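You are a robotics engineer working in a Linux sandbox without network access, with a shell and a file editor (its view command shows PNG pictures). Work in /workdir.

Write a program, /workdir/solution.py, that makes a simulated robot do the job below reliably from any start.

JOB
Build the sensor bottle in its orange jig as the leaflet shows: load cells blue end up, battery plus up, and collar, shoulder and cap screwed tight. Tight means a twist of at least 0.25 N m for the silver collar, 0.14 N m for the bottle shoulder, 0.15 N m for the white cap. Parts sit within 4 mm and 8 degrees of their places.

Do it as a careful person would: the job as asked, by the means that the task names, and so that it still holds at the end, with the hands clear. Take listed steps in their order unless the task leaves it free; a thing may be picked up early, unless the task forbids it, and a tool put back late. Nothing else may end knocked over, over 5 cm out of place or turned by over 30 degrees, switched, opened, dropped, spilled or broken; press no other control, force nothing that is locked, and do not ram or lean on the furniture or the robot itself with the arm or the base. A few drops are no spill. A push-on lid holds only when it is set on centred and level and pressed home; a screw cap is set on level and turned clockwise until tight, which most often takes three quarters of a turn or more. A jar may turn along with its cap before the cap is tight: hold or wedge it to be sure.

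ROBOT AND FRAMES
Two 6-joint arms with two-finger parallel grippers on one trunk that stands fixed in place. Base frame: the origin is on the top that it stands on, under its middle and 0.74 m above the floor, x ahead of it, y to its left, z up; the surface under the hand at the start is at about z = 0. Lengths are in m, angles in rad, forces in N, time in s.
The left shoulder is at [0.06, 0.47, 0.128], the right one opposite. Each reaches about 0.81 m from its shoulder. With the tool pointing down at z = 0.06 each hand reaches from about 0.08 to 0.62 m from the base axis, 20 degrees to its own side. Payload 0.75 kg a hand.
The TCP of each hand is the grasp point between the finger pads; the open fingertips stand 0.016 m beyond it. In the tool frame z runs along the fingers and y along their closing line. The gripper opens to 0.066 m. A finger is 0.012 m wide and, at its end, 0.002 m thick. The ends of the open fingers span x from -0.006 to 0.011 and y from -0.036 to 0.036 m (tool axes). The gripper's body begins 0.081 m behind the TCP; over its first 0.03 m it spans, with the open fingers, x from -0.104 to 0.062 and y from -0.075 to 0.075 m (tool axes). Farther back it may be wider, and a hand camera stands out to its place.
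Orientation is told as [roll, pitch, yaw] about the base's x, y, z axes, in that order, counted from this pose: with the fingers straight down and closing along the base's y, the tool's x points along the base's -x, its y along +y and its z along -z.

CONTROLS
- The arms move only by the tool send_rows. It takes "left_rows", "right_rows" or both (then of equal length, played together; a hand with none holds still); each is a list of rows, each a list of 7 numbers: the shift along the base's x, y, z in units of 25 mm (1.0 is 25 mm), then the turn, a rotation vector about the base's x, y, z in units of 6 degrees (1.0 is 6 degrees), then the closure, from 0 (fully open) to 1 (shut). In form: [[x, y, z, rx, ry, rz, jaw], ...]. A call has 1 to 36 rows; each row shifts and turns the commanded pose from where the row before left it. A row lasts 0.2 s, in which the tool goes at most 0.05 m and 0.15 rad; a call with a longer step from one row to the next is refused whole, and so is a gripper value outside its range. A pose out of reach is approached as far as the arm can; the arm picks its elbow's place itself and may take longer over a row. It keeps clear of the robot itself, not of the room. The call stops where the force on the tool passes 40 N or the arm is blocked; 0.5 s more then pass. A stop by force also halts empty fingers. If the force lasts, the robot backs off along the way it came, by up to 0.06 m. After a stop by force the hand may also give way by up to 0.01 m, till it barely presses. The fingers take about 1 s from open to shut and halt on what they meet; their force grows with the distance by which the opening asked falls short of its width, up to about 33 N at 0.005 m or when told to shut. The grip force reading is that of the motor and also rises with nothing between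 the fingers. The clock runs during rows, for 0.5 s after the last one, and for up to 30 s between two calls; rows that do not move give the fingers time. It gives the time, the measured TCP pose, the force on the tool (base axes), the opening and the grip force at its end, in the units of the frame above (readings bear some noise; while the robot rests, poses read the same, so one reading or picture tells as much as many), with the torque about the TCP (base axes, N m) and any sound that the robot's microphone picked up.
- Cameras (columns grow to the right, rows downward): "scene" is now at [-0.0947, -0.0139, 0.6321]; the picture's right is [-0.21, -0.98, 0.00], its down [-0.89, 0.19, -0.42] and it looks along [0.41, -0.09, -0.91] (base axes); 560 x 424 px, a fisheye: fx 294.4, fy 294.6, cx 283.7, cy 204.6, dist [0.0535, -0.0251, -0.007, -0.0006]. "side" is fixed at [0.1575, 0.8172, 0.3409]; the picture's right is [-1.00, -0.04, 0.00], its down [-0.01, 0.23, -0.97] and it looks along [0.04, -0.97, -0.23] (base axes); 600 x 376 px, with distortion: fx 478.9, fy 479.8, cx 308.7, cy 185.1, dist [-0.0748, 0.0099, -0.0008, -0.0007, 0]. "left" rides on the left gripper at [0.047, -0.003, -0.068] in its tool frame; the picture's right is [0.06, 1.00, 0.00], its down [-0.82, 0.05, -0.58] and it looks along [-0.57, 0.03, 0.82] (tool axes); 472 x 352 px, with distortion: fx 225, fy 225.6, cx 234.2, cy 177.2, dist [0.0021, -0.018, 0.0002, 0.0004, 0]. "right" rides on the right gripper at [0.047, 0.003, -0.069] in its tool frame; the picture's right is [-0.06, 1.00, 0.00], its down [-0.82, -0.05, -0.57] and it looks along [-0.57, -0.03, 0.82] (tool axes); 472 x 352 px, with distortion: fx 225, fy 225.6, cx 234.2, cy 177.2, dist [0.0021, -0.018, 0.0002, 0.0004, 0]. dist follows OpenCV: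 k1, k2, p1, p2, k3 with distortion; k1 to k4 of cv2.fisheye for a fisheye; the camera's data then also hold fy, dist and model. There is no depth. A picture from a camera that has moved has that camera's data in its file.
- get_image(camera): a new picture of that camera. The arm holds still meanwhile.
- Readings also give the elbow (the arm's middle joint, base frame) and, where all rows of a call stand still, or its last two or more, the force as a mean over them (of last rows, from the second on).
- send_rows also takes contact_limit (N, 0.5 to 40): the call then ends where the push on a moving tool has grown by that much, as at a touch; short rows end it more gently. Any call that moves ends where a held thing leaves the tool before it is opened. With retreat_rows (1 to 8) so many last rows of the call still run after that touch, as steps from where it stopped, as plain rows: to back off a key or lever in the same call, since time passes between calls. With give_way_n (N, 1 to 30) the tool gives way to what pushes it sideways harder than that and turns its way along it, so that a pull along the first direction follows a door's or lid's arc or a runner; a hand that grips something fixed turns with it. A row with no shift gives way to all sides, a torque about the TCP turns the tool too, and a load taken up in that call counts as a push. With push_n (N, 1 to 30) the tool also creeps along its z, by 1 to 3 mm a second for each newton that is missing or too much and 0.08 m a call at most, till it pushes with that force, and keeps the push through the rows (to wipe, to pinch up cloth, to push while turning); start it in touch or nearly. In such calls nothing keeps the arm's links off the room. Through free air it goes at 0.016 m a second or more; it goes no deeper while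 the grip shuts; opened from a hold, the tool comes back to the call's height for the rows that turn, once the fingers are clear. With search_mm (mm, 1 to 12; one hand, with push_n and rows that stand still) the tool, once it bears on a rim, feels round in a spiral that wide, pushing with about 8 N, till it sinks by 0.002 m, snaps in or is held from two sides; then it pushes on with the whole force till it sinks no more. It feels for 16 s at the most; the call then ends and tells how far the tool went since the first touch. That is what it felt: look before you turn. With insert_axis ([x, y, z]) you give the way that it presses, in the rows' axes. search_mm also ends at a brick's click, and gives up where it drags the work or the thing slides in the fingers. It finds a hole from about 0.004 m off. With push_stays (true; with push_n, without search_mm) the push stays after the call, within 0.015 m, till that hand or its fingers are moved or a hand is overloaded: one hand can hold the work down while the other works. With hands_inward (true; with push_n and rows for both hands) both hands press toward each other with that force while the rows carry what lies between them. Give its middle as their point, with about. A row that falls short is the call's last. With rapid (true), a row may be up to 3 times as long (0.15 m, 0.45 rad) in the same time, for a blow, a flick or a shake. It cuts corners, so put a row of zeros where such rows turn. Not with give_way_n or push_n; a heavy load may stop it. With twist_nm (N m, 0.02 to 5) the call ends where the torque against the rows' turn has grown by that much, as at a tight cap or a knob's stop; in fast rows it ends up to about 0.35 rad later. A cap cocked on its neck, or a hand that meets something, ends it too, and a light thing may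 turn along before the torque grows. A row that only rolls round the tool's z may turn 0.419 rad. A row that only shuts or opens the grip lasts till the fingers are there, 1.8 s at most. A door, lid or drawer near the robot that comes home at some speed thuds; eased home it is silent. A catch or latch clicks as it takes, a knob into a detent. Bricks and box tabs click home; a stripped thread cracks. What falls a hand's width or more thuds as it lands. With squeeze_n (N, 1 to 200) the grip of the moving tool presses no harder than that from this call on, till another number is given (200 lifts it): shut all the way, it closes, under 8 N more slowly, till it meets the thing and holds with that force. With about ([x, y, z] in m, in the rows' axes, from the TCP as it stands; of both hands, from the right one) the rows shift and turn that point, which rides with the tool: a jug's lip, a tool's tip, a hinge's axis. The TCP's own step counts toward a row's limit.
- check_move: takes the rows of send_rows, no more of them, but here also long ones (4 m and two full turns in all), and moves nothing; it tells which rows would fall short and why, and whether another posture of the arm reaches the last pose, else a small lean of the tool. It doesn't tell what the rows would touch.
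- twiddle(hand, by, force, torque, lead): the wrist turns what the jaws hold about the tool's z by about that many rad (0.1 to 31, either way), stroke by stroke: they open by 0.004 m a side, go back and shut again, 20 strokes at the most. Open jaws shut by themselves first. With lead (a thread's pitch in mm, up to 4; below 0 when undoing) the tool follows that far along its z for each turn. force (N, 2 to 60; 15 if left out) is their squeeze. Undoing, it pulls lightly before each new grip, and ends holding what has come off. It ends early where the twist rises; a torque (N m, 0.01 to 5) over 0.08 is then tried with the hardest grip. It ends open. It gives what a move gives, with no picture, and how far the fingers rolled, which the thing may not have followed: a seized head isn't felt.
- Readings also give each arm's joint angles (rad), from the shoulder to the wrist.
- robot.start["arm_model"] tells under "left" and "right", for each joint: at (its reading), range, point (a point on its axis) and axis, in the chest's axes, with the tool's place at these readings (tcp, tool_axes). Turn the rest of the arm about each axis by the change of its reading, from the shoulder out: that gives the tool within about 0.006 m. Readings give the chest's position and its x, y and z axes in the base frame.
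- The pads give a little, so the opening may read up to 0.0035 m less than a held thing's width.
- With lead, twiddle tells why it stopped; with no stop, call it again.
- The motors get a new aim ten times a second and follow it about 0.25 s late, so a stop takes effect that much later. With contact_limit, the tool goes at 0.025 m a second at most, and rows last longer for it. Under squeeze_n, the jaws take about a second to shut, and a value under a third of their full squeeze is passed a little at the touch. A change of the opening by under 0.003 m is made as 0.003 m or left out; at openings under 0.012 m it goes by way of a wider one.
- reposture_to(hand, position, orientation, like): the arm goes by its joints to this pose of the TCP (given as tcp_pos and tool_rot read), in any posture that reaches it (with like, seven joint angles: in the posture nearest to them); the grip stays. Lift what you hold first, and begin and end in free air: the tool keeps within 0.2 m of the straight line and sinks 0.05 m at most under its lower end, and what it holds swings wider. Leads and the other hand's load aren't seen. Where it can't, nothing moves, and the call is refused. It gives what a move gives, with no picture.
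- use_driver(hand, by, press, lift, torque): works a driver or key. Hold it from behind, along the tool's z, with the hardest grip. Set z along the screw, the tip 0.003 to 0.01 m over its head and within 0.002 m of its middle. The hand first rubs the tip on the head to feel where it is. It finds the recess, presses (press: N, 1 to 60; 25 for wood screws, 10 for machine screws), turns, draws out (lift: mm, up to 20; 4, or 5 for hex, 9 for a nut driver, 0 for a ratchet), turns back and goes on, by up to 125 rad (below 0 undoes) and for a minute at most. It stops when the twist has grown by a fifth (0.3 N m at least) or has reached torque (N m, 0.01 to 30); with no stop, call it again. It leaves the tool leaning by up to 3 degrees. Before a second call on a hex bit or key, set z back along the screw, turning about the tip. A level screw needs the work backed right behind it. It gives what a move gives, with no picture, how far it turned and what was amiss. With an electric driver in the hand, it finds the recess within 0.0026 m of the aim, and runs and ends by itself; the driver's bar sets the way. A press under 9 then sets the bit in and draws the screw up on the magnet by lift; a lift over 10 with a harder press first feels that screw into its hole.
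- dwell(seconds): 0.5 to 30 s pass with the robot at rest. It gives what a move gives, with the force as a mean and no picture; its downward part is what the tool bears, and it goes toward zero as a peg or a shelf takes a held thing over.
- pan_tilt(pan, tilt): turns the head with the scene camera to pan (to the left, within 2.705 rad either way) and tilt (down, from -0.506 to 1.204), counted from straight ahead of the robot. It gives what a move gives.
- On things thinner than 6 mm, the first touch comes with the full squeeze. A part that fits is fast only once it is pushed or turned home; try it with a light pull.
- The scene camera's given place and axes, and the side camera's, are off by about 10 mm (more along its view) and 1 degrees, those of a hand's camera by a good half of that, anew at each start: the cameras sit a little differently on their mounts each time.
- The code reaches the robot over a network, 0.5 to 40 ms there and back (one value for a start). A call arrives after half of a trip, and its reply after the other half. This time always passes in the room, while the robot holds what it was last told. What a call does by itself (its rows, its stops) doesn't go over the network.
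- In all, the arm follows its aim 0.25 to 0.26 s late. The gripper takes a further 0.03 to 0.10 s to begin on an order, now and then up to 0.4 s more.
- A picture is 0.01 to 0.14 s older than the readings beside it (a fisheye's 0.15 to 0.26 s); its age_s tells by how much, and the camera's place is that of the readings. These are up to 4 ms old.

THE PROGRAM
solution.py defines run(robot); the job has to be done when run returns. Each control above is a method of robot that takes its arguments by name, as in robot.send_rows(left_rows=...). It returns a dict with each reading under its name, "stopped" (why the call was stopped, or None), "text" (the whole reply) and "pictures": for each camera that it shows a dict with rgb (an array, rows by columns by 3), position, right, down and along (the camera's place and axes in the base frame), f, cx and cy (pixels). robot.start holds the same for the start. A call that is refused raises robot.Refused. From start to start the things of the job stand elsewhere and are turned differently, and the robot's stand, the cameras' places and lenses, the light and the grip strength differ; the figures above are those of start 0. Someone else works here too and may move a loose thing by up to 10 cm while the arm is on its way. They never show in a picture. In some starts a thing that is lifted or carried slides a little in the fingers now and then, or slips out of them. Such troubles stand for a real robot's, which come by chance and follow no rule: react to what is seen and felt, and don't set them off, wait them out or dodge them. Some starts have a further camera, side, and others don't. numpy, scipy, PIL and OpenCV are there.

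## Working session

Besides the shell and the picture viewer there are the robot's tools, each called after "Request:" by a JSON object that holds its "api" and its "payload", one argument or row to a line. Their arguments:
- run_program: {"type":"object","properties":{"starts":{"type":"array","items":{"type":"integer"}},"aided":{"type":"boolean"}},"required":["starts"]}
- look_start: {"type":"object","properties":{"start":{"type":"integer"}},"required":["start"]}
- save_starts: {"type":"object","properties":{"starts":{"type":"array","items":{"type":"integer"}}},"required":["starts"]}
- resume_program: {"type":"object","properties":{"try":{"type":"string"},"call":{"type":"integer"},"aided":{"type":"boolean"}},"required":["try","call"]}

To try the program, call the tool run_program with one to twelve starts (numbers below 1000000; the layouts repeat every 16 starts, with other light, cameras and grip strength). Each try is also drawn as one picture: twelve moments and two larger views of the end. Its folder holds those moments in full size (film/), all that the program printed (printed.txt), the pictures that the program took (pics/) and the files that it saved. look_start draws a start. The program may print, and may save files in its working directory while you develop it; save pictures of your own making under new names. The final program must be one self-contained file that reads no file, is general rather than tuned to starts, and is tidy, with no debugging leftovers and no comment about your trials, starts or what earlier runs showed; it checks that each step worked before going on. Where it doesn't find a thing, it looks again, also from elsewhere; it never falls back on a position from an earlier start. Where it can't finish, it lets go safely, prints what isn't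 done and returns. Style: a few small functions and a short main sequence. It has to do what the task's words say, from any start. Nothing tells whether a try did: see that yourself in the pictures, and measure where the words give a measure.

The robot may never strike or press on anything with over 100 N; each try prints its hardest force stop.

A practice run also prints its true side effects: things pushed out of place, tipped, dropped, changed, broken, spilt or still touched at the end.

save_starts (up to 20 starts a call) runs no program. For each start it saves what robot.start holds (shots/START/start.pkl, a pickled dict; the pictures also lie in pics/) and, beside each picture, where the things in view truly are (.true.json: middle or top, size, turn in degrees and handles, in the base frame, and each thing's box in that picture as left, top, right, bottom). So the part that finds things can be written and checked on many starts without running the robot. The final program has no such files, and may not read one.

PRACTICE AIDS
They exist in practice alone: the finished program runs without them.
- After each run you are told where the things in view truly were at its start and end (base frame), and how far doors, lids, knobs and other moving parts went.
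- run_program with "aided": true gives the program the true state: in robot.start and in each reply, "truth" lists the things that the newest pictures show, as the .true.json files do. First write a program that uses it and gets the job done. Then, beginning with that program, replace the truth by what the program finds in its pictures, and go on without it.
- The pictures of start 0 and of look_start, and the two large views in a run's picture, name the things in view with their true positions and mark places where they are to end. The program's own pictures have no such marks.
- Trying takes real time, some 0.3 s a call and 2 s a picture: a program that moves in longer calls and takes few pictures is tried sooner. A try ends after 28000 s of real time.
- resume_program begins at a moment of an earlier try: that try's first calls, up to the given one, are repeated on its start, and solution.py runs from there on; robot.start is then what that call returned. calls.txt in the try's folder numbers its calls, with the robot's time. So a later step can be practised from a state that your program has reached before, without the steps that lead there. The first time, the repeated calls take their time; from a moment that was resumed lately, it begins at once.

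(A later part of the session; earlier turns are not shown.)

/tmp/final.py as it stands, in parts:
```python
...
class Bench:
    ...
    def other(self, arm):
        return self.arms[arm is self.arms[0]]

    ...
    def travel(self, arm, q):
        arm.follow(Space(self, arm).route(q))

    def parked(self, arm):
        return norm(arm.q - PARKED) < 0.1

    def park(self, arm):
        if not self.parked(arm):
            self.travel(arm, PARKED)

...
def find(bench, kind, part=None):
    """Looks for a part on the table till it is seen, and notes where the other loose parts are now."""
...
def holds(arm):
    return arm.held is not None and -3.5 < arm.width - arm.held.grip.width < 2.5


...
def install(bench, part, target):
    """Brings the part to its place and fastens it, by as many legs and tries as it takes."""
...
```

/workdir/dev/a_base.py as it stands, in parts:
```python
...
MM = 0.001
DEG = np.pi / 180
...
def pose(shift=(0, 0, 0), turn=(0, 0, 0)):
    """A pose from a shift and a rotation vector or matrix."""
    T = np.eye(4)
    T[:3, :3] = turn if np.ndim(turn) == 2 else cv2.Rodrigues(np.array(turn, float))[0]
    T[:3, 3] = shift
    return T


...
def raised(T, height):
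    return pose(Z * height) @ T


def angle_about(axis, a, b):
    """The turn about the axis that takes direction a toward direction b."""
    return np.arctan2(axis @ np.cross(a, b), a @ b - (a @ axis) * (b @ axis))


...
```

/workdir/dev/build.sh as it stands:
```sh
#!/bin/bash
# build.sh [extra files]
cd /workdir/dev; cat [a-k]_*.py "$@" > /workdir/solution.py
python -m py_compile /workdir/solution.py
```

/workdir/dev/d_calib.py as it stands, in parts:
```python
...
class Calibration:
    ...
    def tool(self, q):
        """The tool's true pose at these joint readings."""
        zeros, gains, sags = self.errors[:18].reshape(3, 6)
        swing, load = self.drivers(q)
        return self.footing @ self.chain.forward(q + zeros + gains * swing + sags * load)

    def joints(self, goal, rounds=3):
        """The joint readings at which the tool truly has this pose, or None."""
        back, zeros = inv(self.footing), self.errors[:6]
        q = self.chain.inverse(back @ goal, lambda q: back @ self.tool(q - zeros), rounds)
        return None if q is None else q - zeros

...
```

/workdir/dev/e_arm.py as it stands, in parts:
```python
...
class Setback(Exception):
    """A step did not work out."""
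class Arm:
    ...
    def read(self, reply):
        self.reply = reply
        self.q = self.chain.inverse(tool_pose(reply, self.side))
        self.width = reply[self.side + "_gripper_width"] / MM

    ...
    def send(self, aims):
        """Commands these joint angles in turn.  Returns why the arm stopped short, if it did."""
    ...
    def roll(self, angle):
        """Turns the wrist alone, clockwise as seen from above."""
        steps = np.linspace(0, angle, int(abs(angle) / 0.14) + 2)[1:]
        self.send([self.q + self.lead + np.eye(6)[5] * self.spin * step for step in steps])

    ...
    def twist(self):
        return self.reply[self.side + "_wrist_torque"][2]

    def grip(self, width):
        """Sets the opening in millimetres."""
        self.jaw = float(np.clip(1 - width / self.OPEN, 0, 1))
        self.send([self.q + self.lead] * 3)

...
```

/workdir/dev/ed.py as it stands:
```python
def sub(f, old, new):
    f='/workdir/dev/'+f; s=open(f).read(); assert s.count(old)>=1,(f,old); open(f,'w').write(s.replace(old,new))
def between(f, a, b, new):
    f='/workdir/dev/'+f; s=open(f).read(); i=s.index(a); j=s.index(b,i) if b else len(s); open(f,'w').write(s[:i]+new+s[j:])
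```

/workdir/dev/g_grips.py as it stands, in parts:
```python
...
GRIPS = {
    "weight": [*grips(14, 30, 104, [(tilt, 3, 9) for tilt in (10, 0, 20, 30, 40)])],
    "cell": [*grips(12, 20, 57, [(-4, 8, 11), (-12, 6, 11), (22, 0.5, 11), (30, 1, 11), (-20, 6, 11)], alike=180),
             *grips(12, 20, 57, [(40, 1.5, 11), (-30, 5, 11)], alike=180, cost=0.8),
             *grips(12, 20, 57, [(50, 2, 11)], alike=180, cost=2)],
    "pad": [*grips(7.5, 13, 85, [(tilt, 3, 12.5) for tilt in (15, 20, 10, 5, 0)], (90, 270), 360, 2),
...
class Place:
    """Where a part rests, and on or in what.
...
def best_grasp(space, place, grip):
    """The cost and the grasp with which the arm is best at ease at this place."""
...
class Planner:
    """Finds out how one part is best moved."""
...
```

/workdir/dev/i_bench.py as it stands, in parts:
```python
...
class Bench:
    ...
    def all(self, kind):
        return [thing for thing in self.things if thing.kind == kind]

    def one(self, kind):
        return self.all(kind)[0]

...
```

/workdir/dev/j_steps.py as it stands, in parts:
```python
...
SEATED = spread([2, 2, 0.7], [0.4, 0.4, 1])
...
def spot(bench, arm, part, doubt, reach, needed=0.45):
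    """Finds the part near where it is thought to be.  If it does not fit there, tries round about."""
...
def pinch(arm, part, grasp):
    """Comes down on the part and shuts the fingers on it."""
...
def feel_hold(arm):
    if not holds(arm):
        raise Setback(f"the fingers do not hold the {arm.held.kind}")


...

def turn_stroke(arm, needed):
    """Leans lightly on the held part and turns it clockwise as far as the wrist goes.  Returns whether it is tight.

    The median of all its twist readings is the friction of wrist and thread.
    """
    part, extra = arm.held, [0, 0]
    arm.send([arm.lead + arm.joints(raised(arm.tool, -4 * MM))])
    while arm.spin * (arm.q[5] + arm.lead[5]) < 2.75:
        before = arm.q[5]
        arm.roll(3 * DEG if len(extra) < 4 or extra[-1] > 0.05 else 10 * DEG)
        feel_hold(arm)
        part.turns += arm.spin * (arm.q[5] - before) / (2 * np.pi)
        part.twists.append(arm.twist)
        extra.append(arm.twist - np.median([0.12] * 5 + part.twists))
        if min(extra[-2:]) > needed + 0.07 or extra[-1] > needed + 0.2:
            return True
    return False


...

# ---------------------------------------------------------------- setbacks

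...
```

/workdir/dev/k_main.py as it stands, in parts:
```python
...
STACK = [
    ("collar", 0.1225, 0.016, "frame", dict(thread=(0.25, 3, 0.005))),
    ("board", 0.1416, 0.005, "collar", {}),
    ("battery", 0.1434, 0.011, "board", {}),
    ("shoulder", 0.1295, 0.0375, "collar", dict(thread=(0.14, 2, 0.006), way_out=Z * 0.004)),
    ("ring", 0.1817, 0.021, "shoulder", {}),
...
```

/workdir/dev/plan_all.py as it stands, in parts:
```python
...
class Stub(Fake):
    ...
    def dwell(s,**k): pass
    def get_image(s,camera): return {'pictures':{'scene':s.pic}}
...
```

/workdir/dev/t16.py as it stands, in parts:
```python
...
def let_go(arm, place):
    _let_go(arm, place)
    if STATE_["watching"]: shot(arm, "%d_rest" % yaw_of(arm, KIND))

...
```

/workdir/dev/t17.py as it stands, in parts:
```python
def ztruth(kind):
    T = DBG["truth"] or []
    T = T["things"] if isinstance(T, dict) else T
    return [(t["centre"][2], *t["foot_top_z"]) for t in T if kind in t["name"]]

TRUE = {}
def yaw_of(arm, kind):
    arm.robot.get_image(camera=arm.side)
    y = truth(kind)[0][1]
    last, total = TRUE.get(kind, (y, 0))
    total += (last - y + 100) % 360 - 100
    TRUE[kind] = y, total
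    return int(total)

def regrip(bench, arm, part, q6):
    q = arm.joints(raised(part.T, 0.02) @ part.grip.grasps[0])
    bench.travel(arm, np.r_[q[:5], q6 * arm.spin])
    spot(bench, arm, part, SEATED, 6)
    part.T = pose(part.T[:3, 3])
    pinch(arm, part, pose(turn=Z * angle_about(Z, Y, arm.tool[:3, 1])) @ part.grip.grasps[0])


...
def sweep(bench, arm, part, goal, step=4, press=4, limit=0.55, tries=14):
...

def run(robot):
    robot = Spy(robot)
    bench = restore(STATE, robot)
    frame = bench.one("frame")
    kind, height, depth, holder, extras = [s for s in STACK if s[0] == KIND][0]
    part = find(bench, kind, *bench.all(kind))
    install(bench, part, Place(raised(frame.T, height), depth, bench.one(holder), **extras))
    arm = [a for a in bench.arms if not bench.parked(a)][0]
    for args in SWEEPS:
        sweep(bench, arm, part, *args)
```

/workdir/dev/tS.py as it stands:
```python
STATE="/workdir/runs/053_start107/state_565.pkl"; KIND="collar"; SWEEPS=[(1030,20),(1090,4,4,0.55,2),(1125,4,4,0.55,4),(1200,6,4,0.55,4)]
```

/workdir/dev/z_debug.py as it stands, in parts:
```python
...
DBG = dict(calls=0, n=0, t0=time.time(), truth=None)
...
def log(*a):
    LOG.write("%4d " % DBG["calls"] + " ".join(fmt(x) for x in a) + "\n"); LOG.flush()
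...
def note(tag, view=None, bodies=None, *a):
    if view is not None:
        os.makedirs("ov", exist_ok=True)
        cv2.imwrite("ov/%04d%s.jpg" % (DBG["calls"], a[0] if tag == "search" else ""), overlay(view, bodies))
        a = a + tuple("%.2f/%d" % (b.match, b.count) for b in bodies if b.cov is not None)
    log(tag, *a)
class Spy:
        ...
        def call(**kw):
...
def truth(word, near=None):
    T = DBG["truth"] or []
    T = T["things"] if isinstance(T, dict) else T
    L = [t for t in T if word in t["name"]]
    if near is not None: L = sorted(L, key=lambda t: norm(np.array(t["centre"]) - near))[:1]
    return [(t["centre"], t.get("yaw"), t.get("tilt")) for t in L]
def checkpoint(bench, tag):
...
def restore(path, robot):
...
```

Request:
{"api": "resume_program", "payload": {
  "try": "053_start107",
  "call": 565,
  "aided": true
}}

```text
start 107: the program crashed; ended at 985 s after 298 calls; force stops 0; side effects: none; picture: runs/075_start107/film.png
truly, at the start (base frame, m): load cell middle [0.225, 0.277, 0.038], turned 0.0 degrees; black grip pad middle [0.281, 0.277, 0.051], turned 180.0 degrees; load cell middle [0.225, 0.222, 0.038], turned 0.0 degrees; black grip pad middle [0.281, 0.222, 0.051], turned 180.0 degrees; load cell middle [0.225, 0.167, 0.038], turned 0.0 degrees; black grip pad middle [0.281, 0.167, 0.051], turned 180.0 degrees; load cell middle [0.225, 0.112, 0.038], turned 0.0 degrees; black grip pad middle [0.281, 0.112, 0.051], turned 180.0 degrees; brass weight middle [0.32, -0.125, 0.062], turned -90.0 degrees; purple sensor board middle [0.329, -0.352, 0.007], turned -30.0 degrees; yellow battery middle [0.419, -0.192, 0.011], turned -85.0 degrees; teal light ring middle [0.308, -0.27, 0.005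], turned 10.0 degrees; silver collar middle [0.389, -0.056, 0.015], turned -80.0 degrees; bottle shoulder middle [0.154, -0.055, 0.025], turned 12.0 degrees; white cap middle [0.233, -0.416, 0.009], turned -82.0 degrees; bottle frame middle [0.255, -0.02, 0.066], turned -90.0 degrees
truly, at the end (base frame, m): black grip pad middle [0.281, -0.02, 0.072], turned 0.0 degrees; black grip pad middle [0.255, 0.005, 0.072], turned 90.0 degrees; black grip pad middle [0.229, -0.02, 0.072], turned 180.0 degrees; load cell middle [0.255, -0.037, 0.058], turned 90.0 degrees; black grip pad middle [0.255, -0.045, 0.072], turned -90.0 degrees; brass weight middle [0.254, -0.02, 0.082], turned -78.0 degrees; purple sensor board middle [0.329, -0.352, 0.007], turned -30.0 degrees; yellow battery middle [0.419, -0.192, 0.011], turned -85.0 degrees; teal light ring middle [0.308, -0.27, 0.005], turned 10.0 degrees; silver collar middle [0.255, -0.02, 0.132], turned -19.0 degrees; bottle shoulder middle [0.154, -0.055, 0.025], turned 12.0 degrees; white cap middle [0.233, -0.416, 0.009], turned -82.0 degrees; bottle frame middle [0.255, -0.02, 0.066], turned -90.0 degrees; oscilloscope scale knob middle [0.509, -0.545, 0.115], turned to 0.0 degrees (shut 0.0, open 270.0); oscilloscope time knob middle [0.503, -0.586, 0.115], turned to 0.0 degrees (shut 0.0, open 270.0); oscilloscope level knob middle [0.506, -0.565, 0.072], turned to 0.0 degrees (shut 0.0, open 270.0)
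truly, parts that move: oscilloscope scale knob turns from 0 (shut) to 270 (open) degrees: 0 at the start, 0 to 0 on the way, 0 at the end; oscilloscope time knob turns from 0 (shut) to 270 (open) degrees: 0 at the start, 0 to 0 on the way, 0 at the end; oscilloscope level knob turns from 0 (shut) to 270 (open) degrees: 0 at the start, 0 to 0 on the way, 0 at the end
a [(' pad', 0, [27, 117]), (' pad', 0, [27, 117]), (' pad', 0, [27, 117]), ('cell', 0, [26, 90]), (' pad', 0, [27, 117]), ('ight', 0, [26, 137]), ('rame', 0, [6, 126])]
touch 10.6 10.2/12N 9.8/14N 9.7/16N 9.0/18N 8.7/20N
touch 10.0 10.0/13N 9.6/17N 9.4/22N 9.2/26N 9.0/30N
touch 9.1 9.0/17N 8.7/19N 8.2/26N 7.9/28N
touch 11.1 10.7/16N 10.1/18N 9.3/18N 8.8/22N 8.4/24N
b [(' pad', 0, [27, 117]), (' pad', 0, [27, 117]), (' pad', 0, [27, 117]), ('cell', 0, [26, 90]), (' pad', 0, [27, 117]), ('ight', 0, [26, 137]), ('rame', 0, [6, 126])]
to 1030 press 4 : 12/974 14/995 8/1014 10/1035 | [(0.132, 0.117, 0.147)]
Traceback (most recent call last):
  File "solution.py", line 1865, in run
    side_view(bench, bench.other(arm), "c%d" % i)
    ~~~~~~~~~^^^^^^^^^^^^^^^^^^^^^^^^^^^^^^^^^^^^
  File "solution.py", line 1826, in side_view
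    bench.travel(arm, q)
    ~~~~~~~~~~~~^^^^^^^^
  File "solution.py", line 1197, in travel
    arm.follow(Space(self, arm).route(q))
    ~~~~~~~~~~^^^^^^^^^^^^^^^^^^^^^^^^^^^
  File "solution.py", line 690, in follow
    raise Setback(f"the {self.side} arm stopped: {stopped}")
<run_path>.Setback: the left arm stopped: out of reach
```

```bash
cd /workdir/runs/075*; python -c "
import cv2,numpy as np
a,b=[cv2.imread('side_%s.png'%t) for t in 'ab']
cv2.imwrite('/tmp/w/s.png',np.hstack([a,b])[::-1,::-1])"; tail -5 log.txt | cut -c1-200
```

```text
 844    step h 1.5 drop 0.8 sunk 0.0 pressing -7.8 fz 1.1
 845    step h 0.6 drop 0.8 sunk 0.9 pressing -7.8 fz 1.9
 845 lowered [[-0.2 -0.1 -0.6] mm [-0.2  0.1 -0.4] deg]
 846 gripped 50.50
 863 EXTRA send_rows left hand out of reach, approached as far as the arm can row 35 (row 35: the arm would meet the robot's body; short by 0.02 m and 0.035 rad)
```

View /tmp/w/s.png

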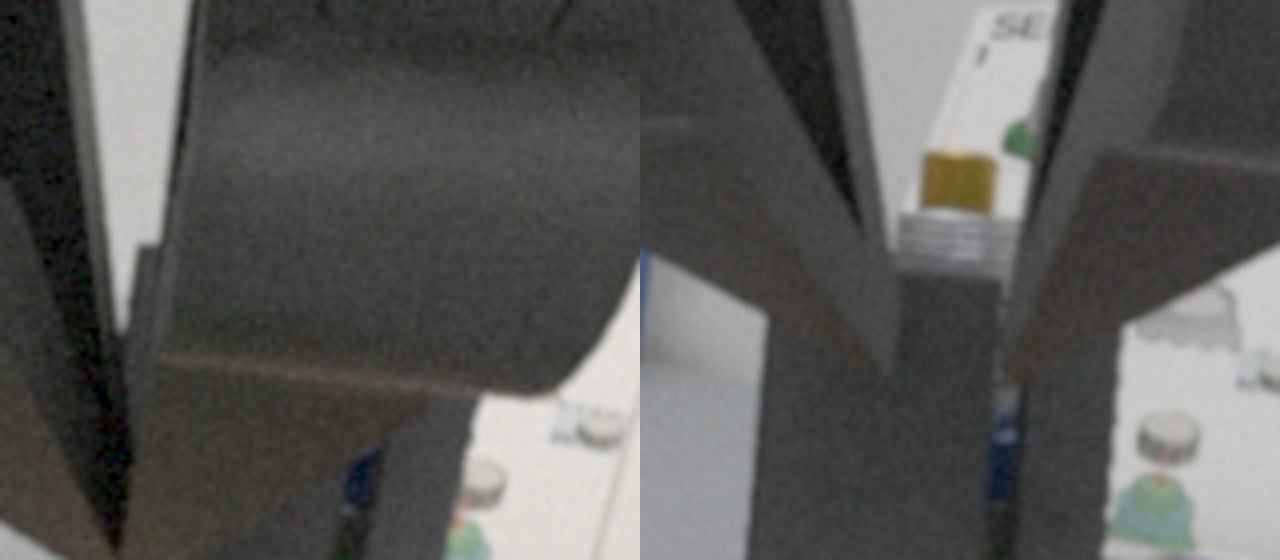

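```bash
cd /workdir/dev; python - <<'E'
from ed import *
sub('t17.py','''    frame = bench.one("frame")
''','''    frame = bench.one("frame")
    for _ in range(WAIT): robot.dwell(seconds=30)
''')
sub('t17.py','''    for args in SWEEPS:''','''    checkpoint(bench, "near"); print(arm.side, "checkpoint", DBG["calls"], TRUE)
    for args in SWEEPS:''')
E
echo 'WAIT=10; STATE="/workdir/runs/053_start107/state_296.pkl"; KIND="collar"; SWEEPS=[(1030,20),(1130,4,4,0.55,3)]' > tS.py; ./build.sh z_debug.py t17.py tS.py
```

```text
(no output)
```

Request:
{"api": "resume_program", "payload": {
  "try": "053_start107",
  "call": 296,
  "aided": true
}}

```text
start 107: the program ran to its end; ended at 967 s after 326 calls; force stops 0; side effects: none; picture: runs/076_start107/film.png
truly, at the start (base frame, m): load cell middle [0.225, 0.277, 0.038], turned 0.0 degrees; black grip pad middle [0.281, 0.277, 0.051], turned 180.0 degrees; load cell middle [0.225, 0.222, 0.038], turned 0.0 degrees; black grip pad middle [0.281, 0.222, 0.051], turned 180.0 degrees; load cell middle [0.225, 0.167, 0.038], turned 0.0 degrees; black grip pad middle [0.281, 0.167, 0.051], turned 180.0 degrees; load cell middle [0.225, 0.112, 0.038], turned 0.0 degrees; black grip pad middle [0.281, 0.112, 0.051], turned 180.0 degrees; brass weight middle [0.32, -0.125, 0.062], turned -90.0 degrees; purple sensor board middle [0.329, -0.352, 0.007], turned -30.0 degrees; yellow battery middle [0.419, -0.192, 0.011], turned -85.0 degrees; teal light ring middle [0.308, -0.27, 0.005], turned 10.0 degrees; silver collar middle [0.389, -0.056, 0.015], turned -80.0 degrees; bottle shoulder middle [0.154, -0.055, 0.025], turned 12.0 degrees; white cap middle [0.233, -0.416, 0.009], turned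 -82.0 degrees; bottle frame middle [0.255, -0.02, 0.066], turned -90.0 degrees
truly, at the end (base frame, m): load cell middle [0.239, -0.02, 0.058], turned 179.0 degrees; black grip pad middle [0.281, 0.277, 0.051], turned 180.0 degrees; load cell middle [0.272, -0.021, 0.058], turned -1.0 degrees; black grip pad middle [0.281, 0.222, 0.051], turned 180.0 degrees; load cell middle [0.255, -0.004, 0.058], turned -91.0 degrees; black grip pad middle [0.281, 0.167, 0.051], turned 180.0 degrees; load cell middle [0.255, -0.037, 0.058], turned 89.0 degrees; black grip pad middle [0.281, 0.112, 0.051], turned 180.0 degrees; brass weight middle [0.254, -0.02, 0.082], turned -79.0 degrees; purple sensor board middle [0.329, -0.352, 0.007], turned -30.0 degrees; yellow battery middle [0.419, -0.192, 0.011], turned -85.0 degrees; teal light ring middle [0.308, -0.27, 0.005], turned 10.0 degrees; silver collar middle [0.255, -0.02, 0.132], turned -66.0 degrees; bottle shoulder middle [0.154, -0.055, 0.025], turned 12.0 degrees; white cap middle [0.233, -0.416, 0.009], turned -82.0 degrees; bottle frame middle [0.255, -0.02, 0.066], turned -91.0 degrees
truly, parts that move: oscilloscope scale knob turns from 0 (shut) to 270 (open) degrees: 0 at the start, 0 to 0 on the way, 0 at the end
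right checkpoint 483 {'collar': (61.0, 954.0)}
to 1030 press 4 : 8/973 13/993 12/1013 11/1033 | [(0.132, 0.117, 0.147)]
to 1130 press 4 : 9/1037 14/1041 10/1045 11/1049 15/1053 15/1057 22/1061 32/1065 36/1069 38/1073 47/1076 42/1081 70/1081 | 39/1081 25/1081 19/1081 52/1081 70/1081 | 17/1081 57/1081 | [(0.131, 0.117, 0.146)]
```

```bash
cd /workdir/dev; echo 'WAIT=0; STATE="/workdir/runs/053_start107/state_424.pkl"; KIND="collar"; SWEEPS=[(1030,20),(1130,4,4,0.55,3)]' > tS.py; ./build.sh z_debug.py t17.py tS.py
```

```text
(no output)
```

Request:
{"api": "resume_program", "payload": {
  "try": "053_start107",
  "call": 424,
  "aided": true
}}

```text
start 107: the program ran to its end; ended at 788 s after 308 calls; force stops 0; side effects: none; picture: runs/077_start107/film.png
truly, at the start (base frame, m): load cell middle [0.225, 0.277, 0.038], turned 0.0 degrees; black grip pad middle [0.281, 0.277, 0.051], turned 180.0 degrees; load cell middle [0.225, 0.222, 0.038], turned 0.0 degrees; black grip pad middle [0.281, 0.222, 0.051], turned 180.0 degrees; load cell middle [0.225, 0.167, 0.038], turned 0.0 degrees; black grip pad middle [0.281, 0.167, 0.051], turned 180.0 degrees; load cell middle [0.225, 0.112, 0.038], turned 0.0 degrees; black grip pad middle [0.281, 0.112, 0.051], turned 180.0 degrees; brass weight middle [0.32, -0.125, 0.062], turned -90.0 degrees; purple sensor board middle [0.329, -0.352, 0.007], turned -30.0 degrees; yellow battery middle [0.419, -0.192, 0.011], turned -85.0 degrees; teal light ring middle [0.308, -0.27, 0.005], turned 10.0 degrees; silver collar middle [0.389, -0.056, 0.015], turned -80.0 degrees; bottle shoulder middle [0.154, -0.055, 0.025], turned 12.0 degrees; white cap middle [0.233, -0.416, 0.009], turned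 -82.0 degrees; bottle frame middle [0.255, -0.02, 0.066], turned -90.0 degrees
truly, at the end (base frame, m): load cell middle [0.238, -0.02, 0.058], turned 179.0 degrees; black grip pad middle [0.28, -0.021, 0.072], turned -1.0 degrees; load cell middle [0.271, -0.02, 0.058], turned -1.0 degrees; black grip pad middle [0.281, 0.222, 0.051], turned 180.0 degrees; load cell middle [0.255, -0.004, 0.058], turned -91.0 degrees; black grip pad middle [0.281, 0.167, 0.051], turned 180.0 degrees; load cell middle [0.254, -0.037, 0.058], turned 89.0 degrees; black grip pad middle [0.254, -0.046, 0.072], turned -91.0 degrees; brass weight middle [0.254, -0.02, 0.082], turned -79.0 degrees; purple sensor board middle [0.329, -0.352, 0.007], turned -30.0 degrees; yellow battery middle [0.419, -0.192, 0.011], turned -85.0 degrees; teal light ring middle [0.308, -0.27, 0.005], turned 10.0 degrees; silver collar middle [0.255, -0.02, 0.131], turned -114.0 degrees; bottle shoulder middle [0.154, -0.055, 0.025], turned 12.0 degrees; white cap middle [0.233, -0.416, 0.009], turned -82.0 degrees; bottle frame middle [0.255, -0.02, 0.066], turned -91.0 degrees
truly, parts that move: oscilloscope scale knob turns from 0 (shut) to 270 (open) degrees: 0 at the start, 0 to 0 on the way, 0 at the end
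right checkpoint 596 {'collar': (60.0, 955.0)}
to 1030 press 4 : 11/974 14/995 11/1014 13/1035 | [(0.132, 0.117, 0.147)]
to 1130 press 4 : 15/1038 12/1042 12/1046 14/1050 20/1054 20/1058 13/1062 13/1066 8/1070 11/1074 17/1078 20/1082 17/1086 18/1090 46/1093 28/1098 28/1102 22/1106 71/1107 | 47/1110 41/1110 30/1111 18/1111 57/1111 | 14/1114 14/1118 18/1122 31/1126 17/1130 | [(0.131, 0.117, 0.146)]
```

View /workdir/start0/pics/000_side.png

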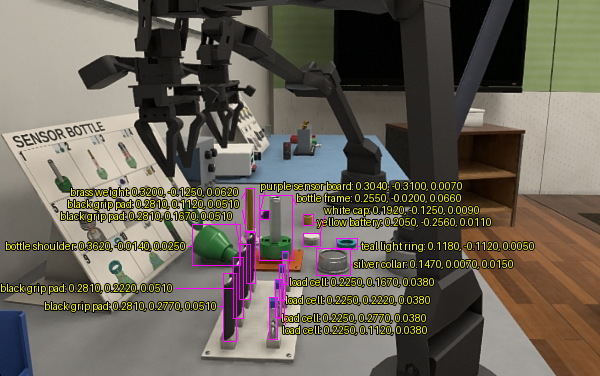

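View /workdir/start0/pics/000_right.png

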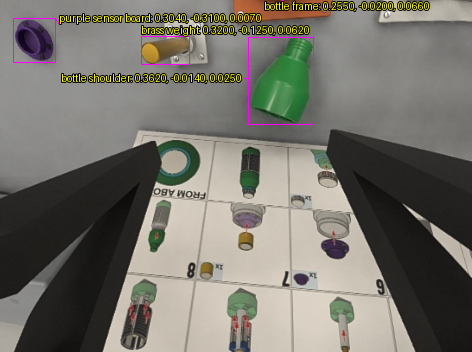

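```bash
cd /workdir/dev; python - <<'E'
s=open('t17.py').read()
s=s[:s.index('def run(robot)')]
s+='''
def pushed(bench, arm, part, goal, step=4, push=25, limit=0.6, tries=3):
    out = []
    for k in range(tries):
        regrip(bench, arm, part, -2.5 + 0.13 * k)
        rows = lambda r: {arm.side + "_rows": r}
        arm.call(arm.robot.send_rows, **rows([[0, 0, 0, 0, 0, 0, 1]] * 8), push_n=push, push_stays=True)
        out.append("F%.0f" % arm.reply[arm.side + "_force"][2])
        while abs(arm.q[5]) < 2.7:
            arm.call(arm.robot.send_rows, **rows([[0, 0, 0, 0, 0, -step / 6, 1], [0, 0, 0, 0, 0, 0, 1]]), push_n=push, push_stays=True)
            tw, f = arm.twist, arm.reply[arm.side + "_force"][2]; total = yaw_of(arm, KIND)
            out.append("%d/%d/%dN" % (tw * 100, total, f))
            if tw > limit or total >= goal or not holds(arm): break
        out.append(str(ztruth(KIND)))
        arm.lead = np.zeros(6)
        let_go(arm, Place(part.T, 0))
        yaw_of(arm, KIND)
        out.append("| %s" % ztruth(KIND))
        if total >= goal: break
    print("to", goal, "push", push, ":", *out)

def run(robot):
    robot = Spy(robot)
    bench = restore(STATE, robot)
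    frame = bench.one("frame")
    kind, height, depth, holder, extras = [s for s in STACK if s[0] == KIND][0]
    if NEAR:
        TRUE.update(NEAR)
        part = bench.one(kind)
    else:
        part = find(bench, kind, *bench.all(kind))
        install(bench, part, Place(raised(frame.T, height), depth, bench.one(holder), **extras))
    arm = [a for a in bench.arms if not bench.parked(a)][0]
    if not NEAR:
        sweep(bench, arm, part, 1020, 20)
        checkpoint(bench, "near"); print(arm.side, "checkpoint", DBG["calls"], TRUE)
    plan(bench, arm, part)
'''
open('t21.py','w').write(s)
E
cat > tS.py <<'E'
STATE="/workdir/runs/053_start107/state_565.pkl"; KIND="collar"; NEAR=None
def plan(bench, arm, part):
    pushed(bench, arm, part, 1125, 4, 25)
E
./build.sh z_debug.py t21.py tS.py
```

```text
(no output)
```

Request:
{"api": "resume_program", "payload": {
  "try": "053_start107",
  "call": 565,
  "aided": true
}}

```text
start 107: the program ran to its end; ended at 900 s after 259 calls; force stops 0; side effects: none; picture: runs/078_start107/film.png
truly, at the start (base frame, m): load cell middle [0.225, 0.277, 0.038], turned 0.0 degrees; black grip pad middle [0.281, 0.277, 0.051], turned 180.0 degrees; load cell middle [0.225, 0.222, 0.038], turned 0.0 degrees; black grip pad middle [0.281, 0.222, 0.051], turned 180.0 degrees; load cell middle [0.225, 0.167, 0.038], turned 0.0 degrees; black grip pad middle [0.281, 0.167, 0.051], turned 180.0 degrees; load cell middle [0.225, 0.112, 0.038], turned 0.0 degrees; black grip pad middle [0.281, 0.112, 0.051], turned 180.0 degrees; brass weight middle [0.32, -0.125, 0.062], turned -90.0 degrees; purple sensor board middle [0.329, -0.352, 0.007], turned -30.0 degrees; yellow battery middle [0.419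, -0.192, 0.011], turned -85.0 degrees; teal light ring middle [0.308, -0.27, 0.005], turned 10.0 degrees; silver collar middle [0.389, -0.056, 0.015], turned -80.0 degrees; bottle shoulder middle [0.154, -0.055, 0.025], turned 12.0 degrees; white cap middle [0.233, -0.416, 0.009], turned -82.0 degrees; bottle frame middle [0.255, -0.02, 0.066], turned -90.0 degrees
truly, at the end (base frame, m): black grip pad middle [0.281, -0.02, 0.072], turned 0.0 degrees; load cell middle [0.272, -0.02, 0.058], turned 0.0 degrees; black grip pad middle [0.256, 0.006, 0.072], turned 90.0 degrees; black grip pad middle [0.23, -0.02, 0.072], turned 180.0 degrees; load cell middle [0.255, -0.036, 0.058], turned 90.0 degrees; black grip pad middle [0.255, -0.046, 0.072], turned -90.0 degrees; brass weight middle [0.255, -0.02, 0.082], turned -78.0 degrees; purple sensor board middle [0.329, -0.352, 0.007], turned -30.0 degrees; yellow battery middle [0.419, -0.192, 0.011], turned -85.0 degrees; teal light ring middle [0.308, -0.27, 0.005], turned 10.0 degrees; silver collar middle [0.255, -0.02, 0.131], turned -114.0 degrees; bottle shoulder middle [0.154, -0.055, 0.025], turned 12.0 degrees; white cap middle [0.233, -0.416, 0.009], turned -82.0 degrees; bottle frame middle [0.255, -0.02, 0.066], turned -90.0 degrees; bottle leaflet middle [0.552, -0.069, 0.133], turned -90.0 degrees; parts bin middle [0.56, 0.51, 0.063], turned -87.0 degrees
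truly, parts that move: oscilloscope scale knob turns from 0 (shut) to 270 (open) degrees: 0 at the start, 0 to 0 on the way, 0 at the end; oscilloscope time knob turns from 0 (shut) to 270 (open) degrees: 0 at the start, 0 to 0 on the way, 0 at the end; oscilloscope level knob turns from 0 (shut) to 270 (open) degrees: 0 at the start, 0 to 0 on the way, 0 at the end
to 1020 press 4 : 9/974 9/994 12/1014 8/1034 | [(0.132, 0.117, 0.147)]
right checkpoint 755 {'collar': (-20.0, 1034.0)}
to 1125 push 25 : F25 9/1036/25N 13/1040/28N 15/1045/26N 13/1048/27N 14/1052/28N 20/1056/28N 16/1060/30N 18/1064/26N 13/1068/26N 10/1072/29N 16/1076/29N 10/1080/27N 9/1084/26N 9/1088/29N 13/1092/28N 13/1096/29N 13/1100/25N 10/1104/28N 13/1108/26N 15/1112/31N 10/1116/26N 15/1120/29N 17/1124/29N 17/1128/27N [(0.131, 0.117, 0.146)] | [(0.131, 0.117, 0.146)]
```

```bash
cd /workdir/dev; cat > tS.py <<'E'
STATE="/workdir/runs/078_start107/state_755.pkl"; KIND="collar"; NEAR={'collar': (-20.0, 1034.0)}
def plan(bench, arm, part):
    for press in (0, -3, -6):
        sweep(bench, arm, part, 1115, 3, press, 0.55, 2)
        sweep(bench, arm, part, 1042, 4, press, 0.65, 4)
E
./build.sh z_debug.py t21.py tS.py
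```

```text
(no output)
```

Request:
{"api": "resume_program", "payload": {
  "try": "078_start107",
  "call": 755,
  "aided": true
}}

```text
start 107: the program ran to its end; ended at 1179 s after 497 calls; force stops 0; side effects: none; picture: runs/079_start107/film.png
truly, at the start (base frame, m): load cell middle [0.225, 0.277, 0.038], turned 0.0 degrees; black grip pad middle [0.281, 0.277, 0.051], turned 180.0 degrees; load cell middle [0.225, 0.222, 0.038], turned 0.0 degrees; black grip pad middle [0.281, 0.222, 0.051], turned 180.0 degrees; load cell middle [0.225, 0.167, 0.038], turned 0.0 degrees; black grip pad middle [0.281, 0.167, 0.051], turned 180.0 degrees; load cell middle [0.225, 0.112, 0.038], turned 0.0 degrees; black grip pad middle [0.281, 0.112, 0.051], turned 180.0 degrees; brass weight middle [0.32, -0.125, 0.062], turned -90.0 degrees; purple sensor board middle [0.329, -0.352, 0.007], turned -30.0 degrees; yellow battery middle [0.419, -0.192, 0.011], turned -85.0 degrees; teal light ring middle [0.308, -0.27, 0.005], turned 10.0 degrees; silver collar middle [0.389, -0.056, 0.015], turned -80.0 degrees; bottle shoulder middle [0.154, -0.055, 0.025], turned 12.0 degrees; white cap middle [0.233, -0.416, 0.009], turned -82.0 degrees; bottle frame middle [0.255, -0.02, 0.066], turned -90.0 degrees
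truly, at the end (base frame, m): black grip pad middle [0.28, -0.02, 0.072], turned 0.0 degrees; load cell middle [0.271, -0.02, 0.058], turned 0.0 degrees; black grip pad middle [0.255, 0.006, 0.072], turned 90.0 degrees; black grip pad middle [0.229, -0.02, 0.072], turned -180.0 degrees; load cell middle [0.255, -0.036, 0.058], turned 90.0 degrees; black grip pad middle [0.255, -0.045, 0.072], turned -90.0 degrees; brass weight middle [0.255, -0.019, 0.082], turned -77.0 degrees; purple sensor board middle [0.329, -0.352, 0.007], turned -30.0 degrees; yellow battery middle [0.419, -0.192, 0.011], turned -85.0 degrees; teal light ring middle [0.308, -0.27, 0.005], turned 10.0 degrees; silver collar middle [0.255, -0.02, 0.132], turned -25.0 degrees; bottle shoulder middle [0.154, -0.055, 0.025], turned 12.0 degrees; white cap middle [0.233, -0.416, 0.009], turned -82.0 degrees; bottle frame middle [0.255, -0.02, 0.066], turned -90.0 degrees; bottle leaflet middle [0.552, -0.069, 0.133], turned -90.0 degrees; parts bin middle [0.56, 0.51, 0.063], turned -87.0 degrees
truly, parts that move: oscilloscope scale knob turns from 0 (shut) to 270 (open) degrees: 0 at the start, 0 to 0 on the way, 0 at the end; oscilloscope time knob turns from 0 (shut) to 270 (open) degrees: 0 at the start, 0 to 0 on the way, 0 at the end; oscilloscope level knob turns from 0 (shut) to 270 (open) degrees: 0 at the start, 0 to 0 on the way, 0 at the end
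to 1115 press 0 : 8/1037 10/1039 11/1042 14/1046 13/1048 8/1051 12/1054 13/1057 16/1060 17/1063 11/1066 12/1069 11/1072 14/1075 13/1078 17/1081 13/1084 31/1086 15/1090 49/1092 53/1094 77/1097 | 15/1097 43/1097 66/1098 | [(0.131, 0.117, 0.146)]
to 1042 press 0 : 50/1095 45/1094 38/1092 23/1090 32/1086 22/1082 16/1078 13/1074 11/1070 15/1066 16/1062 14/1058 9/1054 12/1050 9/1046 12/1042 | [(0.132, 0.117, 0.147)]
to 1115 press -3 : 7/1045 13/1048 10/1051 16/1054 14/1057 11/1060 12/1063 13/1066 12/1068 11/1071 14/1074 12/1077 16/1080 16/1083 14/1086 21/1089 31/1090 16/1090 18/1090 28/1092 20/1095 26/1098 70/1100 | 25/1101 15/1101 38/1101 57/1102 | [(0.132, 0.117, 0.147)]
to 1042 press -3 : 36/1100 25/1100 16/1100 43/1100 74/1100 | 17/1099 27/1099 68/1099 | 77/1098 | 51/1097 40/1097 38/1097 25/1097 21/1097 24/1094 19/1090 15/1085 20/1082 9/1077 9/1073 15/1069 15/1066 15/1062 13/1057 11/1054 12/1049 13/1045 12/1041 | [(0.132, 0.117, 0.148)]
to 1115 press -6 : 11/1043 16/1046 12/1049 11/1052 14/1055 11/1058 15/1060 15/1063 9/1066 13/1069 17/1073 10/1075 18/1078 25/1081 15/1084 21/1087 24/1090 16/1091 24/1093 34/1095 23/1098 18/1101 22/1104 22/1106 28/1109 18/1112 20/1115 | [(0.133, 0.118, 0.148)]
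to 1042 press -6 : 12/1111 27/1107 19/1103 21/1099 25/1095 15/1091 21/1087 19/1083 18/1079 15/1075 15/1071 12/1067 10/1063 12/1059 13/1055 11/1051 10/1047 16/1043 13/1039 | [(0.134, 0.118, 0.149)]
```

```bash
cd /workdir/dev; cat > tS.py <<'E'
STATE="/workdir/runs/076_start107/state_483.pkl"; KIND="collar"; NEAR={'collar': (61.0, 954.0)}
def plan(bench, arm, part):
    sweep(bench, arm, part, 1020, 20)
    pushed(bench, arm, part, 1125, 4, 25, 0.6, 2)
E
./build.sh z_debug.py t21.py tS.py
```

```text
(no output)
```

Request:
{"api": "resume_program", "payload": {
  "try": "076_start107",
  "call": 483,
  "aided": true
}}

```text
start 107: the program ran to its end; ended at 956 s after 114 calls; force stops 0; side effects: none; picture: runs/080_start107/film.png
truly, at the start (base frame, m): load cell middle [0.225, 0.277, 0.038], turned 0.0 degrees; black grip pad middle [0.281, 0.277, 0.051], turned 180.0 degrees; load cell middle [0.225, 0.222, 0.038], turned 0.0 degrees; black grip pad middle [0.281, 0.222, 0.051], turned 180.0 degrees; load cell middle [0.225, 0.167, 0.038], turned 0.0 degrees; black grip pad middle [0.281, 0.167, 0.051], turned 180.0 degrees; load cell middle [0.225, 0.112, 0.038], turned 0.0 degrees; black grip pad middle [0.281, 0.112, 0.051], turned 180.0 degrees; brass weight middle [0.32, -0.125, 0.062], turned -90.0 degrees; purple sensor board middle [0.329, -0.352, 0.007], turned -30.0 degrees; yellow battery middle [0.419, -0.192, 0.011], turned -85.0 degrees; teal light ring middle [0.308, -0.27, 0.005], turned 10.0 degrees; silver collar middle [0.389, -0.056, 0.015], turned -80.0 degrees; bottle shoulder middle [0.154, -0.055, 0.025], turned 12.0 degrees; white cap middle [0.233, -0.416, 0.009], turned -82.0 degrees; bottle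 frame middle [0.255, -0.02, 0.066], turned -90.0 degrees
truly, at the end (base frame, m): load cell middle [0.238, -0.02, 0.058], turned -180.0 degrees; black grip pad middle [0.281, 0.277, 0.051], turned 180.0 degrees; load cell middle [0.271, -0.02, 0.058], turned 0.0 degrees; black grip pad middle [0.281, 0.222, 0.051], turned 180.0 degrees; load cell middle [0.255, -0.003, 0.058], turned -90.0 degrees; black grip pad middle [0.281, 0.167, 0.051], turned 180.0 degrees; load cell middle [0.255, -0.036, 0.058], turned 90.0 degrees; black grip pad middle [0.281, 0.112, 0.051], turned 180.0 degrees; brass weight middle [0.255, -0.019, 0.082], turned -79.0 degrees; purple sensor board middle [0.329, -0.352, 0.007], turned -30.0 degrees; yellow battery middle [0.419, -0.192, 0.011], turned -85.0 degrees; teal light ring middle [0.308, -0.27, 0.005], turned 10.0 degrees; silver collar middle [0.255, -0.02, 0.132], turned -64.0 degrees; bottle shoulder middle [0.154, -0.055, 0.025], turned 12.0 degrees; white cap middle [0.233, -0.416, 0.009], turned -82.0 degrees; bottle frame middle [0.255, -0.02, 0.066], turned -90.0 degrees
truly, parts that move: oscilloscope scale knob turns from 0 (shut) to 270 (open) degrees: 0 at the start, 0 to 0 on the way, 0 at the end
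to 1020 press 4 : 14/973 13/993 8/1014 11/1034 | [(0.132, 0.117, 0.147)]
to 1125 push 25 : F24 15/1037/23N 13/1041/26N 13/1045/27N 12/1049/29N 16/1053/26N 22/1057/29N 28/1061/27N 26/1064/27N 34/1068/26N 45/1072/25N 43/1076/29N 43/1080/29N 61/1080/26N [(0.131, 0.117, 0.146)] | [(0.132, 0.117, 0.146)] F27 5/1080/26N 17/1080/26N 41/1080/22N 35/1080/27N 23/1080/31N 16/1080/27N 30/1080/23N 36/1081/32N [(0.131, 0.117, 0.146)] | [(0.132, 0.117, 0.146)]
```

```bash
cd /workdir/runs; for k in shoulder cap; do for r in 048* 049* 053*; do grep -h "stroke $k" -A1 $r/log.txt | tr -d '\n' | sed 's/  */ /g' | grep -o "stroke $k \[[^]]*\]" | tail -1 | awk -v r=$r '{s=""; for(i=NF-13;i<=NF;i++) if(i>2) s=s" "$i; printf "%s %s%s ", r, $2, s}'; grep -h "TIGHT $k" $r/log.txt | awk '{print $5}'; done; done | grep -v '^$'
```

```text
048_start36 shoulder [10 11 9 11 12 8 10 11 23 29 35 32 34 36] 2.01
048_start44 shoulder 13 10 10 18 17 24 25 30 31 29 34 31 41 49] 2.08
048_start50 shoulder [13 13 14 18 8 11 20 14 16 21 29 32 36 37] 2.00
048_start73 shoulder 14 15 10 16 14 15 25 25 28 30 34 34 37 40] 2.01
049_start75 shoulder 11 11 11 17 8 10 13 22 25 27 36 31 33 35] 2.00
049_start76 shoulder [14 13 7 8 7 14 10 16 27 26 31 32 33 40] 2.01
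049_start77 shoulder 10 12 11 10 12 16 13 18 19 26 27 32 34 35] 2.05
049_start78 shoulder [12 11 10 7 8 13 9 19 21 26 30 30 34 33] 1.98
049_start79 shoulder [12 11 12 16 14 12 8 11 23 29 29 32 38 36] 2.00
049_start80 shoulder 10 10 12 11 9 9 17 19 26 28 29 32 37 35] 1.99
049_start81 shoulder [14 12 18 15 13 16 11 17 27 31 35 34 37 48] 2.01
049_start82 shoulder 14 12 14 10 13 14 15 26 33 32 37 30 37 39] 2.01
049_start83 shoulder 14 8 4 10 12 17 25 27 32 29 35 32 35 41] 2.04
049_start84 shoulder 9 12 15 7 17 20 25 22 28 32 31 37 30 53] 2.01
049_start85 shoulder [ 7 14 8 13 12 13 10 23 22 25 32 35 40] 1.98
053_start106 shoulder [11 11 12 10 15 16 15 24 31 30 31 40 37] 1.98
053_start107 shoulder 11 12 12 11 11 13 25 27 27 35 32 28 36 36] 2.02
048_start36 cap [ 9 13 11 11 8 10 9 11 7 9 26 43 48] 2.03
048_start44 cap [10 12 12 10 8 9 9 6 12 9 35 33] 2.03
048_start50 cap [10 15 11 14 14 14 12 12 16 20 28 32 36 39] 2.04
048_start73 cap [16 11 13 10 14 11 13 11 18 13 14 47 54] 2.03
049_start75 cap 8 9 12 10 9 8 13 10 9 39 29 29 43 49] 2.16
049_start76 cap 9 7 5 11 10 10 11 9 8 8 17 13 41 48] 2.09
049_start77 cap 9 6 7 9 10 6 5 9 14 13 18 27 35 40] 2.04
049_start78 cap 10 11 8 9 12 11 10 9 10 21 39 30 41 37] 2.05
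049_start79 cap [12 11 12 14 13 10 11 10 13 11 27 33 38 37] 2.05
049_start80 cap [12 9 9 10 11 14 10 11 9 11 23 32 42 50] 2.04
049_start81 cap [15 13 12 12 11 12 10 13 12 15 11 37 36] 2.07
049_start82 cap [12 10 13 10 9 9 10 11 15 14 39 47] 2.03
049_start83 cap [10 14 9 12 11 12 9 12 8 11 26 40 37] 2.03
049_start84 cap [11 12 15 12 6 14 9 9 9 11 37 50] 2.03
049_start85 cap 11 13 11 11 13 11 11 13 18 20 19 32 36 34] 2.04
053_start106 cap [ 9 15 15 11 10 13 11 10 7 12 54] 2.03
053_start107 cap [12 11 10 9 9 14 12 10 6 12 29 34 41] 2.03
```

```bash
cd /workdir/dev; python - <<'E'
s=open('j_steps.py').read()
a=s.index('def turn_stroke'); b=s.index('# ---------------------------------------------------------------- setbacks')
new='''def turn_stroke(arm, place):
    """Leans lightly on the held part and turns it clockwise, till the wrist is at its end or the part
    resists with well over the needed twist.  Returns whether it has resisted.

    The median of all its twist readings is the friction of wrist and thread.
    """
    part, extra = arm.held, [0, 0]
    arm.send([arm.lead + arm.joints(raised(arm.tool, -4 * MM))])
    while arm.spin * (arm.q[5] + arm.lead[5]) < 2.75:
        before = arm.q[5]
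        gently = len(extra) < 4 or extra[-1] > 0.05 or part.turns > place.turns - 0.1
        arm.roll(3 * DEG if gently else 10 * DEG)
        feel_hold(arm)
        part.turns += arm.spin * (arm.q[5] - before) / (2 * np.pi)
        part.twists.append(arm.twist)
        extra.append(arm.twist - np.median([0.12] * 5 + part.twists))
        if min(extra[-2:]) > place.twist + 0.07 or extra[-1] > place.twist + 0.2:
            return True
    return False


def grip_afresh(bench, arm, part):
    """Winds the wrist back, and takes a centred grip on the part where it sits."""
    q = arm.joints(raised(part.T, 0.02) @ part.grip.grasps[0])
    bench.travel(arm, np.r_[q[:5], -2.7 * arm.spin])
    spot(bench, arm, part, SEATED, 6)
    part.T = pose(part.T[:3, 3])
    pinch(arm, part, pose(turn=Z * angle_about(Z, Y, arm.tool[:3, 1])) @ part.grip.grasps[0])


def tighten(bench, part):
    """Screws the part down stroke by stroke.  It is tight when it resists twice in a row at the same spot."""
    place, part.grip, resists, tight = part.place, GRIPS[part.kind][0], False, False
    eases = {space.arm: best_grasp(space, place, part.grip) for space in Planner(bench, part).spaces}
    arm = min(eases, key=lambda arm: eases[arm][0] + 0.3 * bench.parked(arm))
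    bench.park(bench.other(arm))
    arm.grip(part.grip.gape)
    while not tight:
        if part.turns > place.turns + 4:
            raise Setback(f"the {part.kind} does not get tight")
        grip_afresh(bench, arm, part)
        n = len(part.twists)  # dev
        before, resisted = part.turns, resists
        resists = turn_stroke(arm, place)
        tight = resisted and resists and part.turns - before < 0.07
        note("stroke", None, None, part.kind, "%.3f" % part.turns, " ".join("%d" % (t * 100) for t in part.twists[n:]))
        let_go(arm, Place(part.T, 0))
        part.T = raised(place.T, -place.sink * min(part.turns / place.turns, 1))
    note("TIGHT", None, None, part.kind, "turns", part.turns, truth(part.kind), truth("frame"))
    if part.turns < 0.7 * place.turns:
        raise Setback(f"the {part.kind} jams on its thread")


'''
open('j_steps.py','w').write(s[:a]+new+s[b:])
E
cat t12.py; cat sum.sh; cat finalize.py
```

```text
_tighten = tighten
def tighten(bench, part):
    _tighten(bench, part)
    arm = [a for a in bench.arms if not bench.parked(a)][0]
    q = arm.joints(raised(part.T, 0.02) @ part.grip.grasps[0])
    bench.travel(arm, np.r_[q[:5], 0])
    spot(bench, arm, part, SEATED, 6)
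    part.T = pose(part.T[:3, 3])
    pinch(arm, part, pose(turn=Z * angle_about(Z, Y, arm.tool[:3, 1])) @ part.grip.grasps[0])
    tw = []
    for i in range(36):
        arm.roll(-2 * DEG); tw.append(arm.twist)
    log("UNDO", part.kind, np.round(np.array(tw) * 100).astype(int))
    turn_stroke(arm, part.place.twist)
    let_go(arm, Place(part.T, 0))
    part.T = raised(part.place.T, -part.place.sink)
#!/bin/bash
# sum.sh RUN
for d in /workdir/runs/$1_start*; do
echo "== $(basename $d) pecks $(grep -c PECK $d/log.txt)/$(grep -c ' plan ' $d/log.txt) turns $(grep TIGHT $d/log.txt | awk '{printf "%s ", $5}') fingers $(grep ' fingers' $d/log.txt | awk '{printf "%s ", $NF}')"
grep "SETBACK\|STOPPED\|SOUND\|EXTRA\|GAVE" $d/log.txt | cut -c1-160 | head -${2:-8}
awk '/ plan /{if(n>2)print "   pecks",n,p; n=0; p=$1" "$3" "$5" "$7" "$9$10} /PECK/{n++} END{if(n>2)print "   pecks",n,p}' $d/log.txt
done
import glob, re, ast, collections, sys
text = "".join(open(f).read() for f in sorted(glob.glob("/workdir/dev/[a-k]_*.py")))
lines = [l for l in text.splitlines() if not l.rstrip().endswith("# dev") and not re.match(r"\s*note\(", l)]
text = "\n".join(lines) + "\n"
open(sys.argv[1] if len(sys.argv) > 1 else "/workdir/solution.py", "w").write(text)
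tree = ast.parse(text)
stores, loads = collections.Counter(), collections.Counter()
for n in ast.walk(tree):
    if isinstance(n, ast.Name): (loads if isinstance(n.ctx, ast.Load) else stores)[n.id] += 1
    if isinstance(n, ast.Attribute): (loads if isinstance(n.ctx, ast.Load) else stores)[n.attr] += 1
    if isinstance(n, (ast.FunctionDef, ast.ClassDef)): stores[n.name] += 1
    if isinstance(n, ast.alias): stores[n.asname or n.name] += 1
print("never read:", [k for k in stores if not loads[k]])
for f in ast.walk(tree):
    if isinstance(f, ast.FunctionDef):
        st = {n.id for n in ast.walk(f) if isinstance(n, ast.Name) and isinstance(n.ctx, ast.Store)} | {a.arg for a in f.args.args}
        ld = {n.id for n in ast.walk(f) if isinstance(n, ast.Name) and isinstance(n.ctx, ast.Load)}
        if st - ld - {"_", "self"}: print("unused in", f.name, st - ld - {"_"})
print(len(lines), "lines; long:", [(i + 1, len(l)) for i, l in enumerate(lines) if len(l) > 120])
print("longest:", sorted(((f.end_lineno - f.lineno + 1, f.name) for f in ast.walk(tree) if isinstance(f, ast.FunctionDef)), reverse=True)[:8])
print([w for w in ("truth", "log(", "checkpoint", "Spy", "DBG", "open(", "pickle", "describe") if w in text])
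```

```bash
cd /workdir/dev; cat > t22.py <<'E'

_tighten = tighten
def tighten(bench, part):
    _tighten(bench, part)
    arm = [a for a in bench.arms if not bench.parked(a)][0]
    q = arm.joints(raised(part.T, 0.02) @ part.grip.grasps[0])
    bench.travel(arm, np.r_[q[:5], 0])
    spot(bench, arm, part, SEATED, 6)
    part.T = pose(part.T[:3, 3])
    y0 = truth(part.kind)[0][1]
    pinch(arm, part, pose(turn=Z * angle_about(Z, Y, arm.tool[:3, 1])) @ part.grip.grasps[0])
    out = []
    for i in range(12):
        arm.roll(-2.5 * DEG); tw = -arm.twist
        arm.robot.get_image(camera=arm.side)
        y = (truth(part.kind)[0][1] - y0 + 180) % 360 - 180
        out.append("%d/%d" % (tw * 100, y))
        if y > 12 or tw > 0.55: break
    log("UNDO", part.kind, *out)
    let_go(arm, Place(part.T, 0))
    part.T = raised(part.place.T, -part.place.sink)
    _tighten(bench, part)
E
./build.sh z_debug.py t22.py
```

```text
(no output)
```

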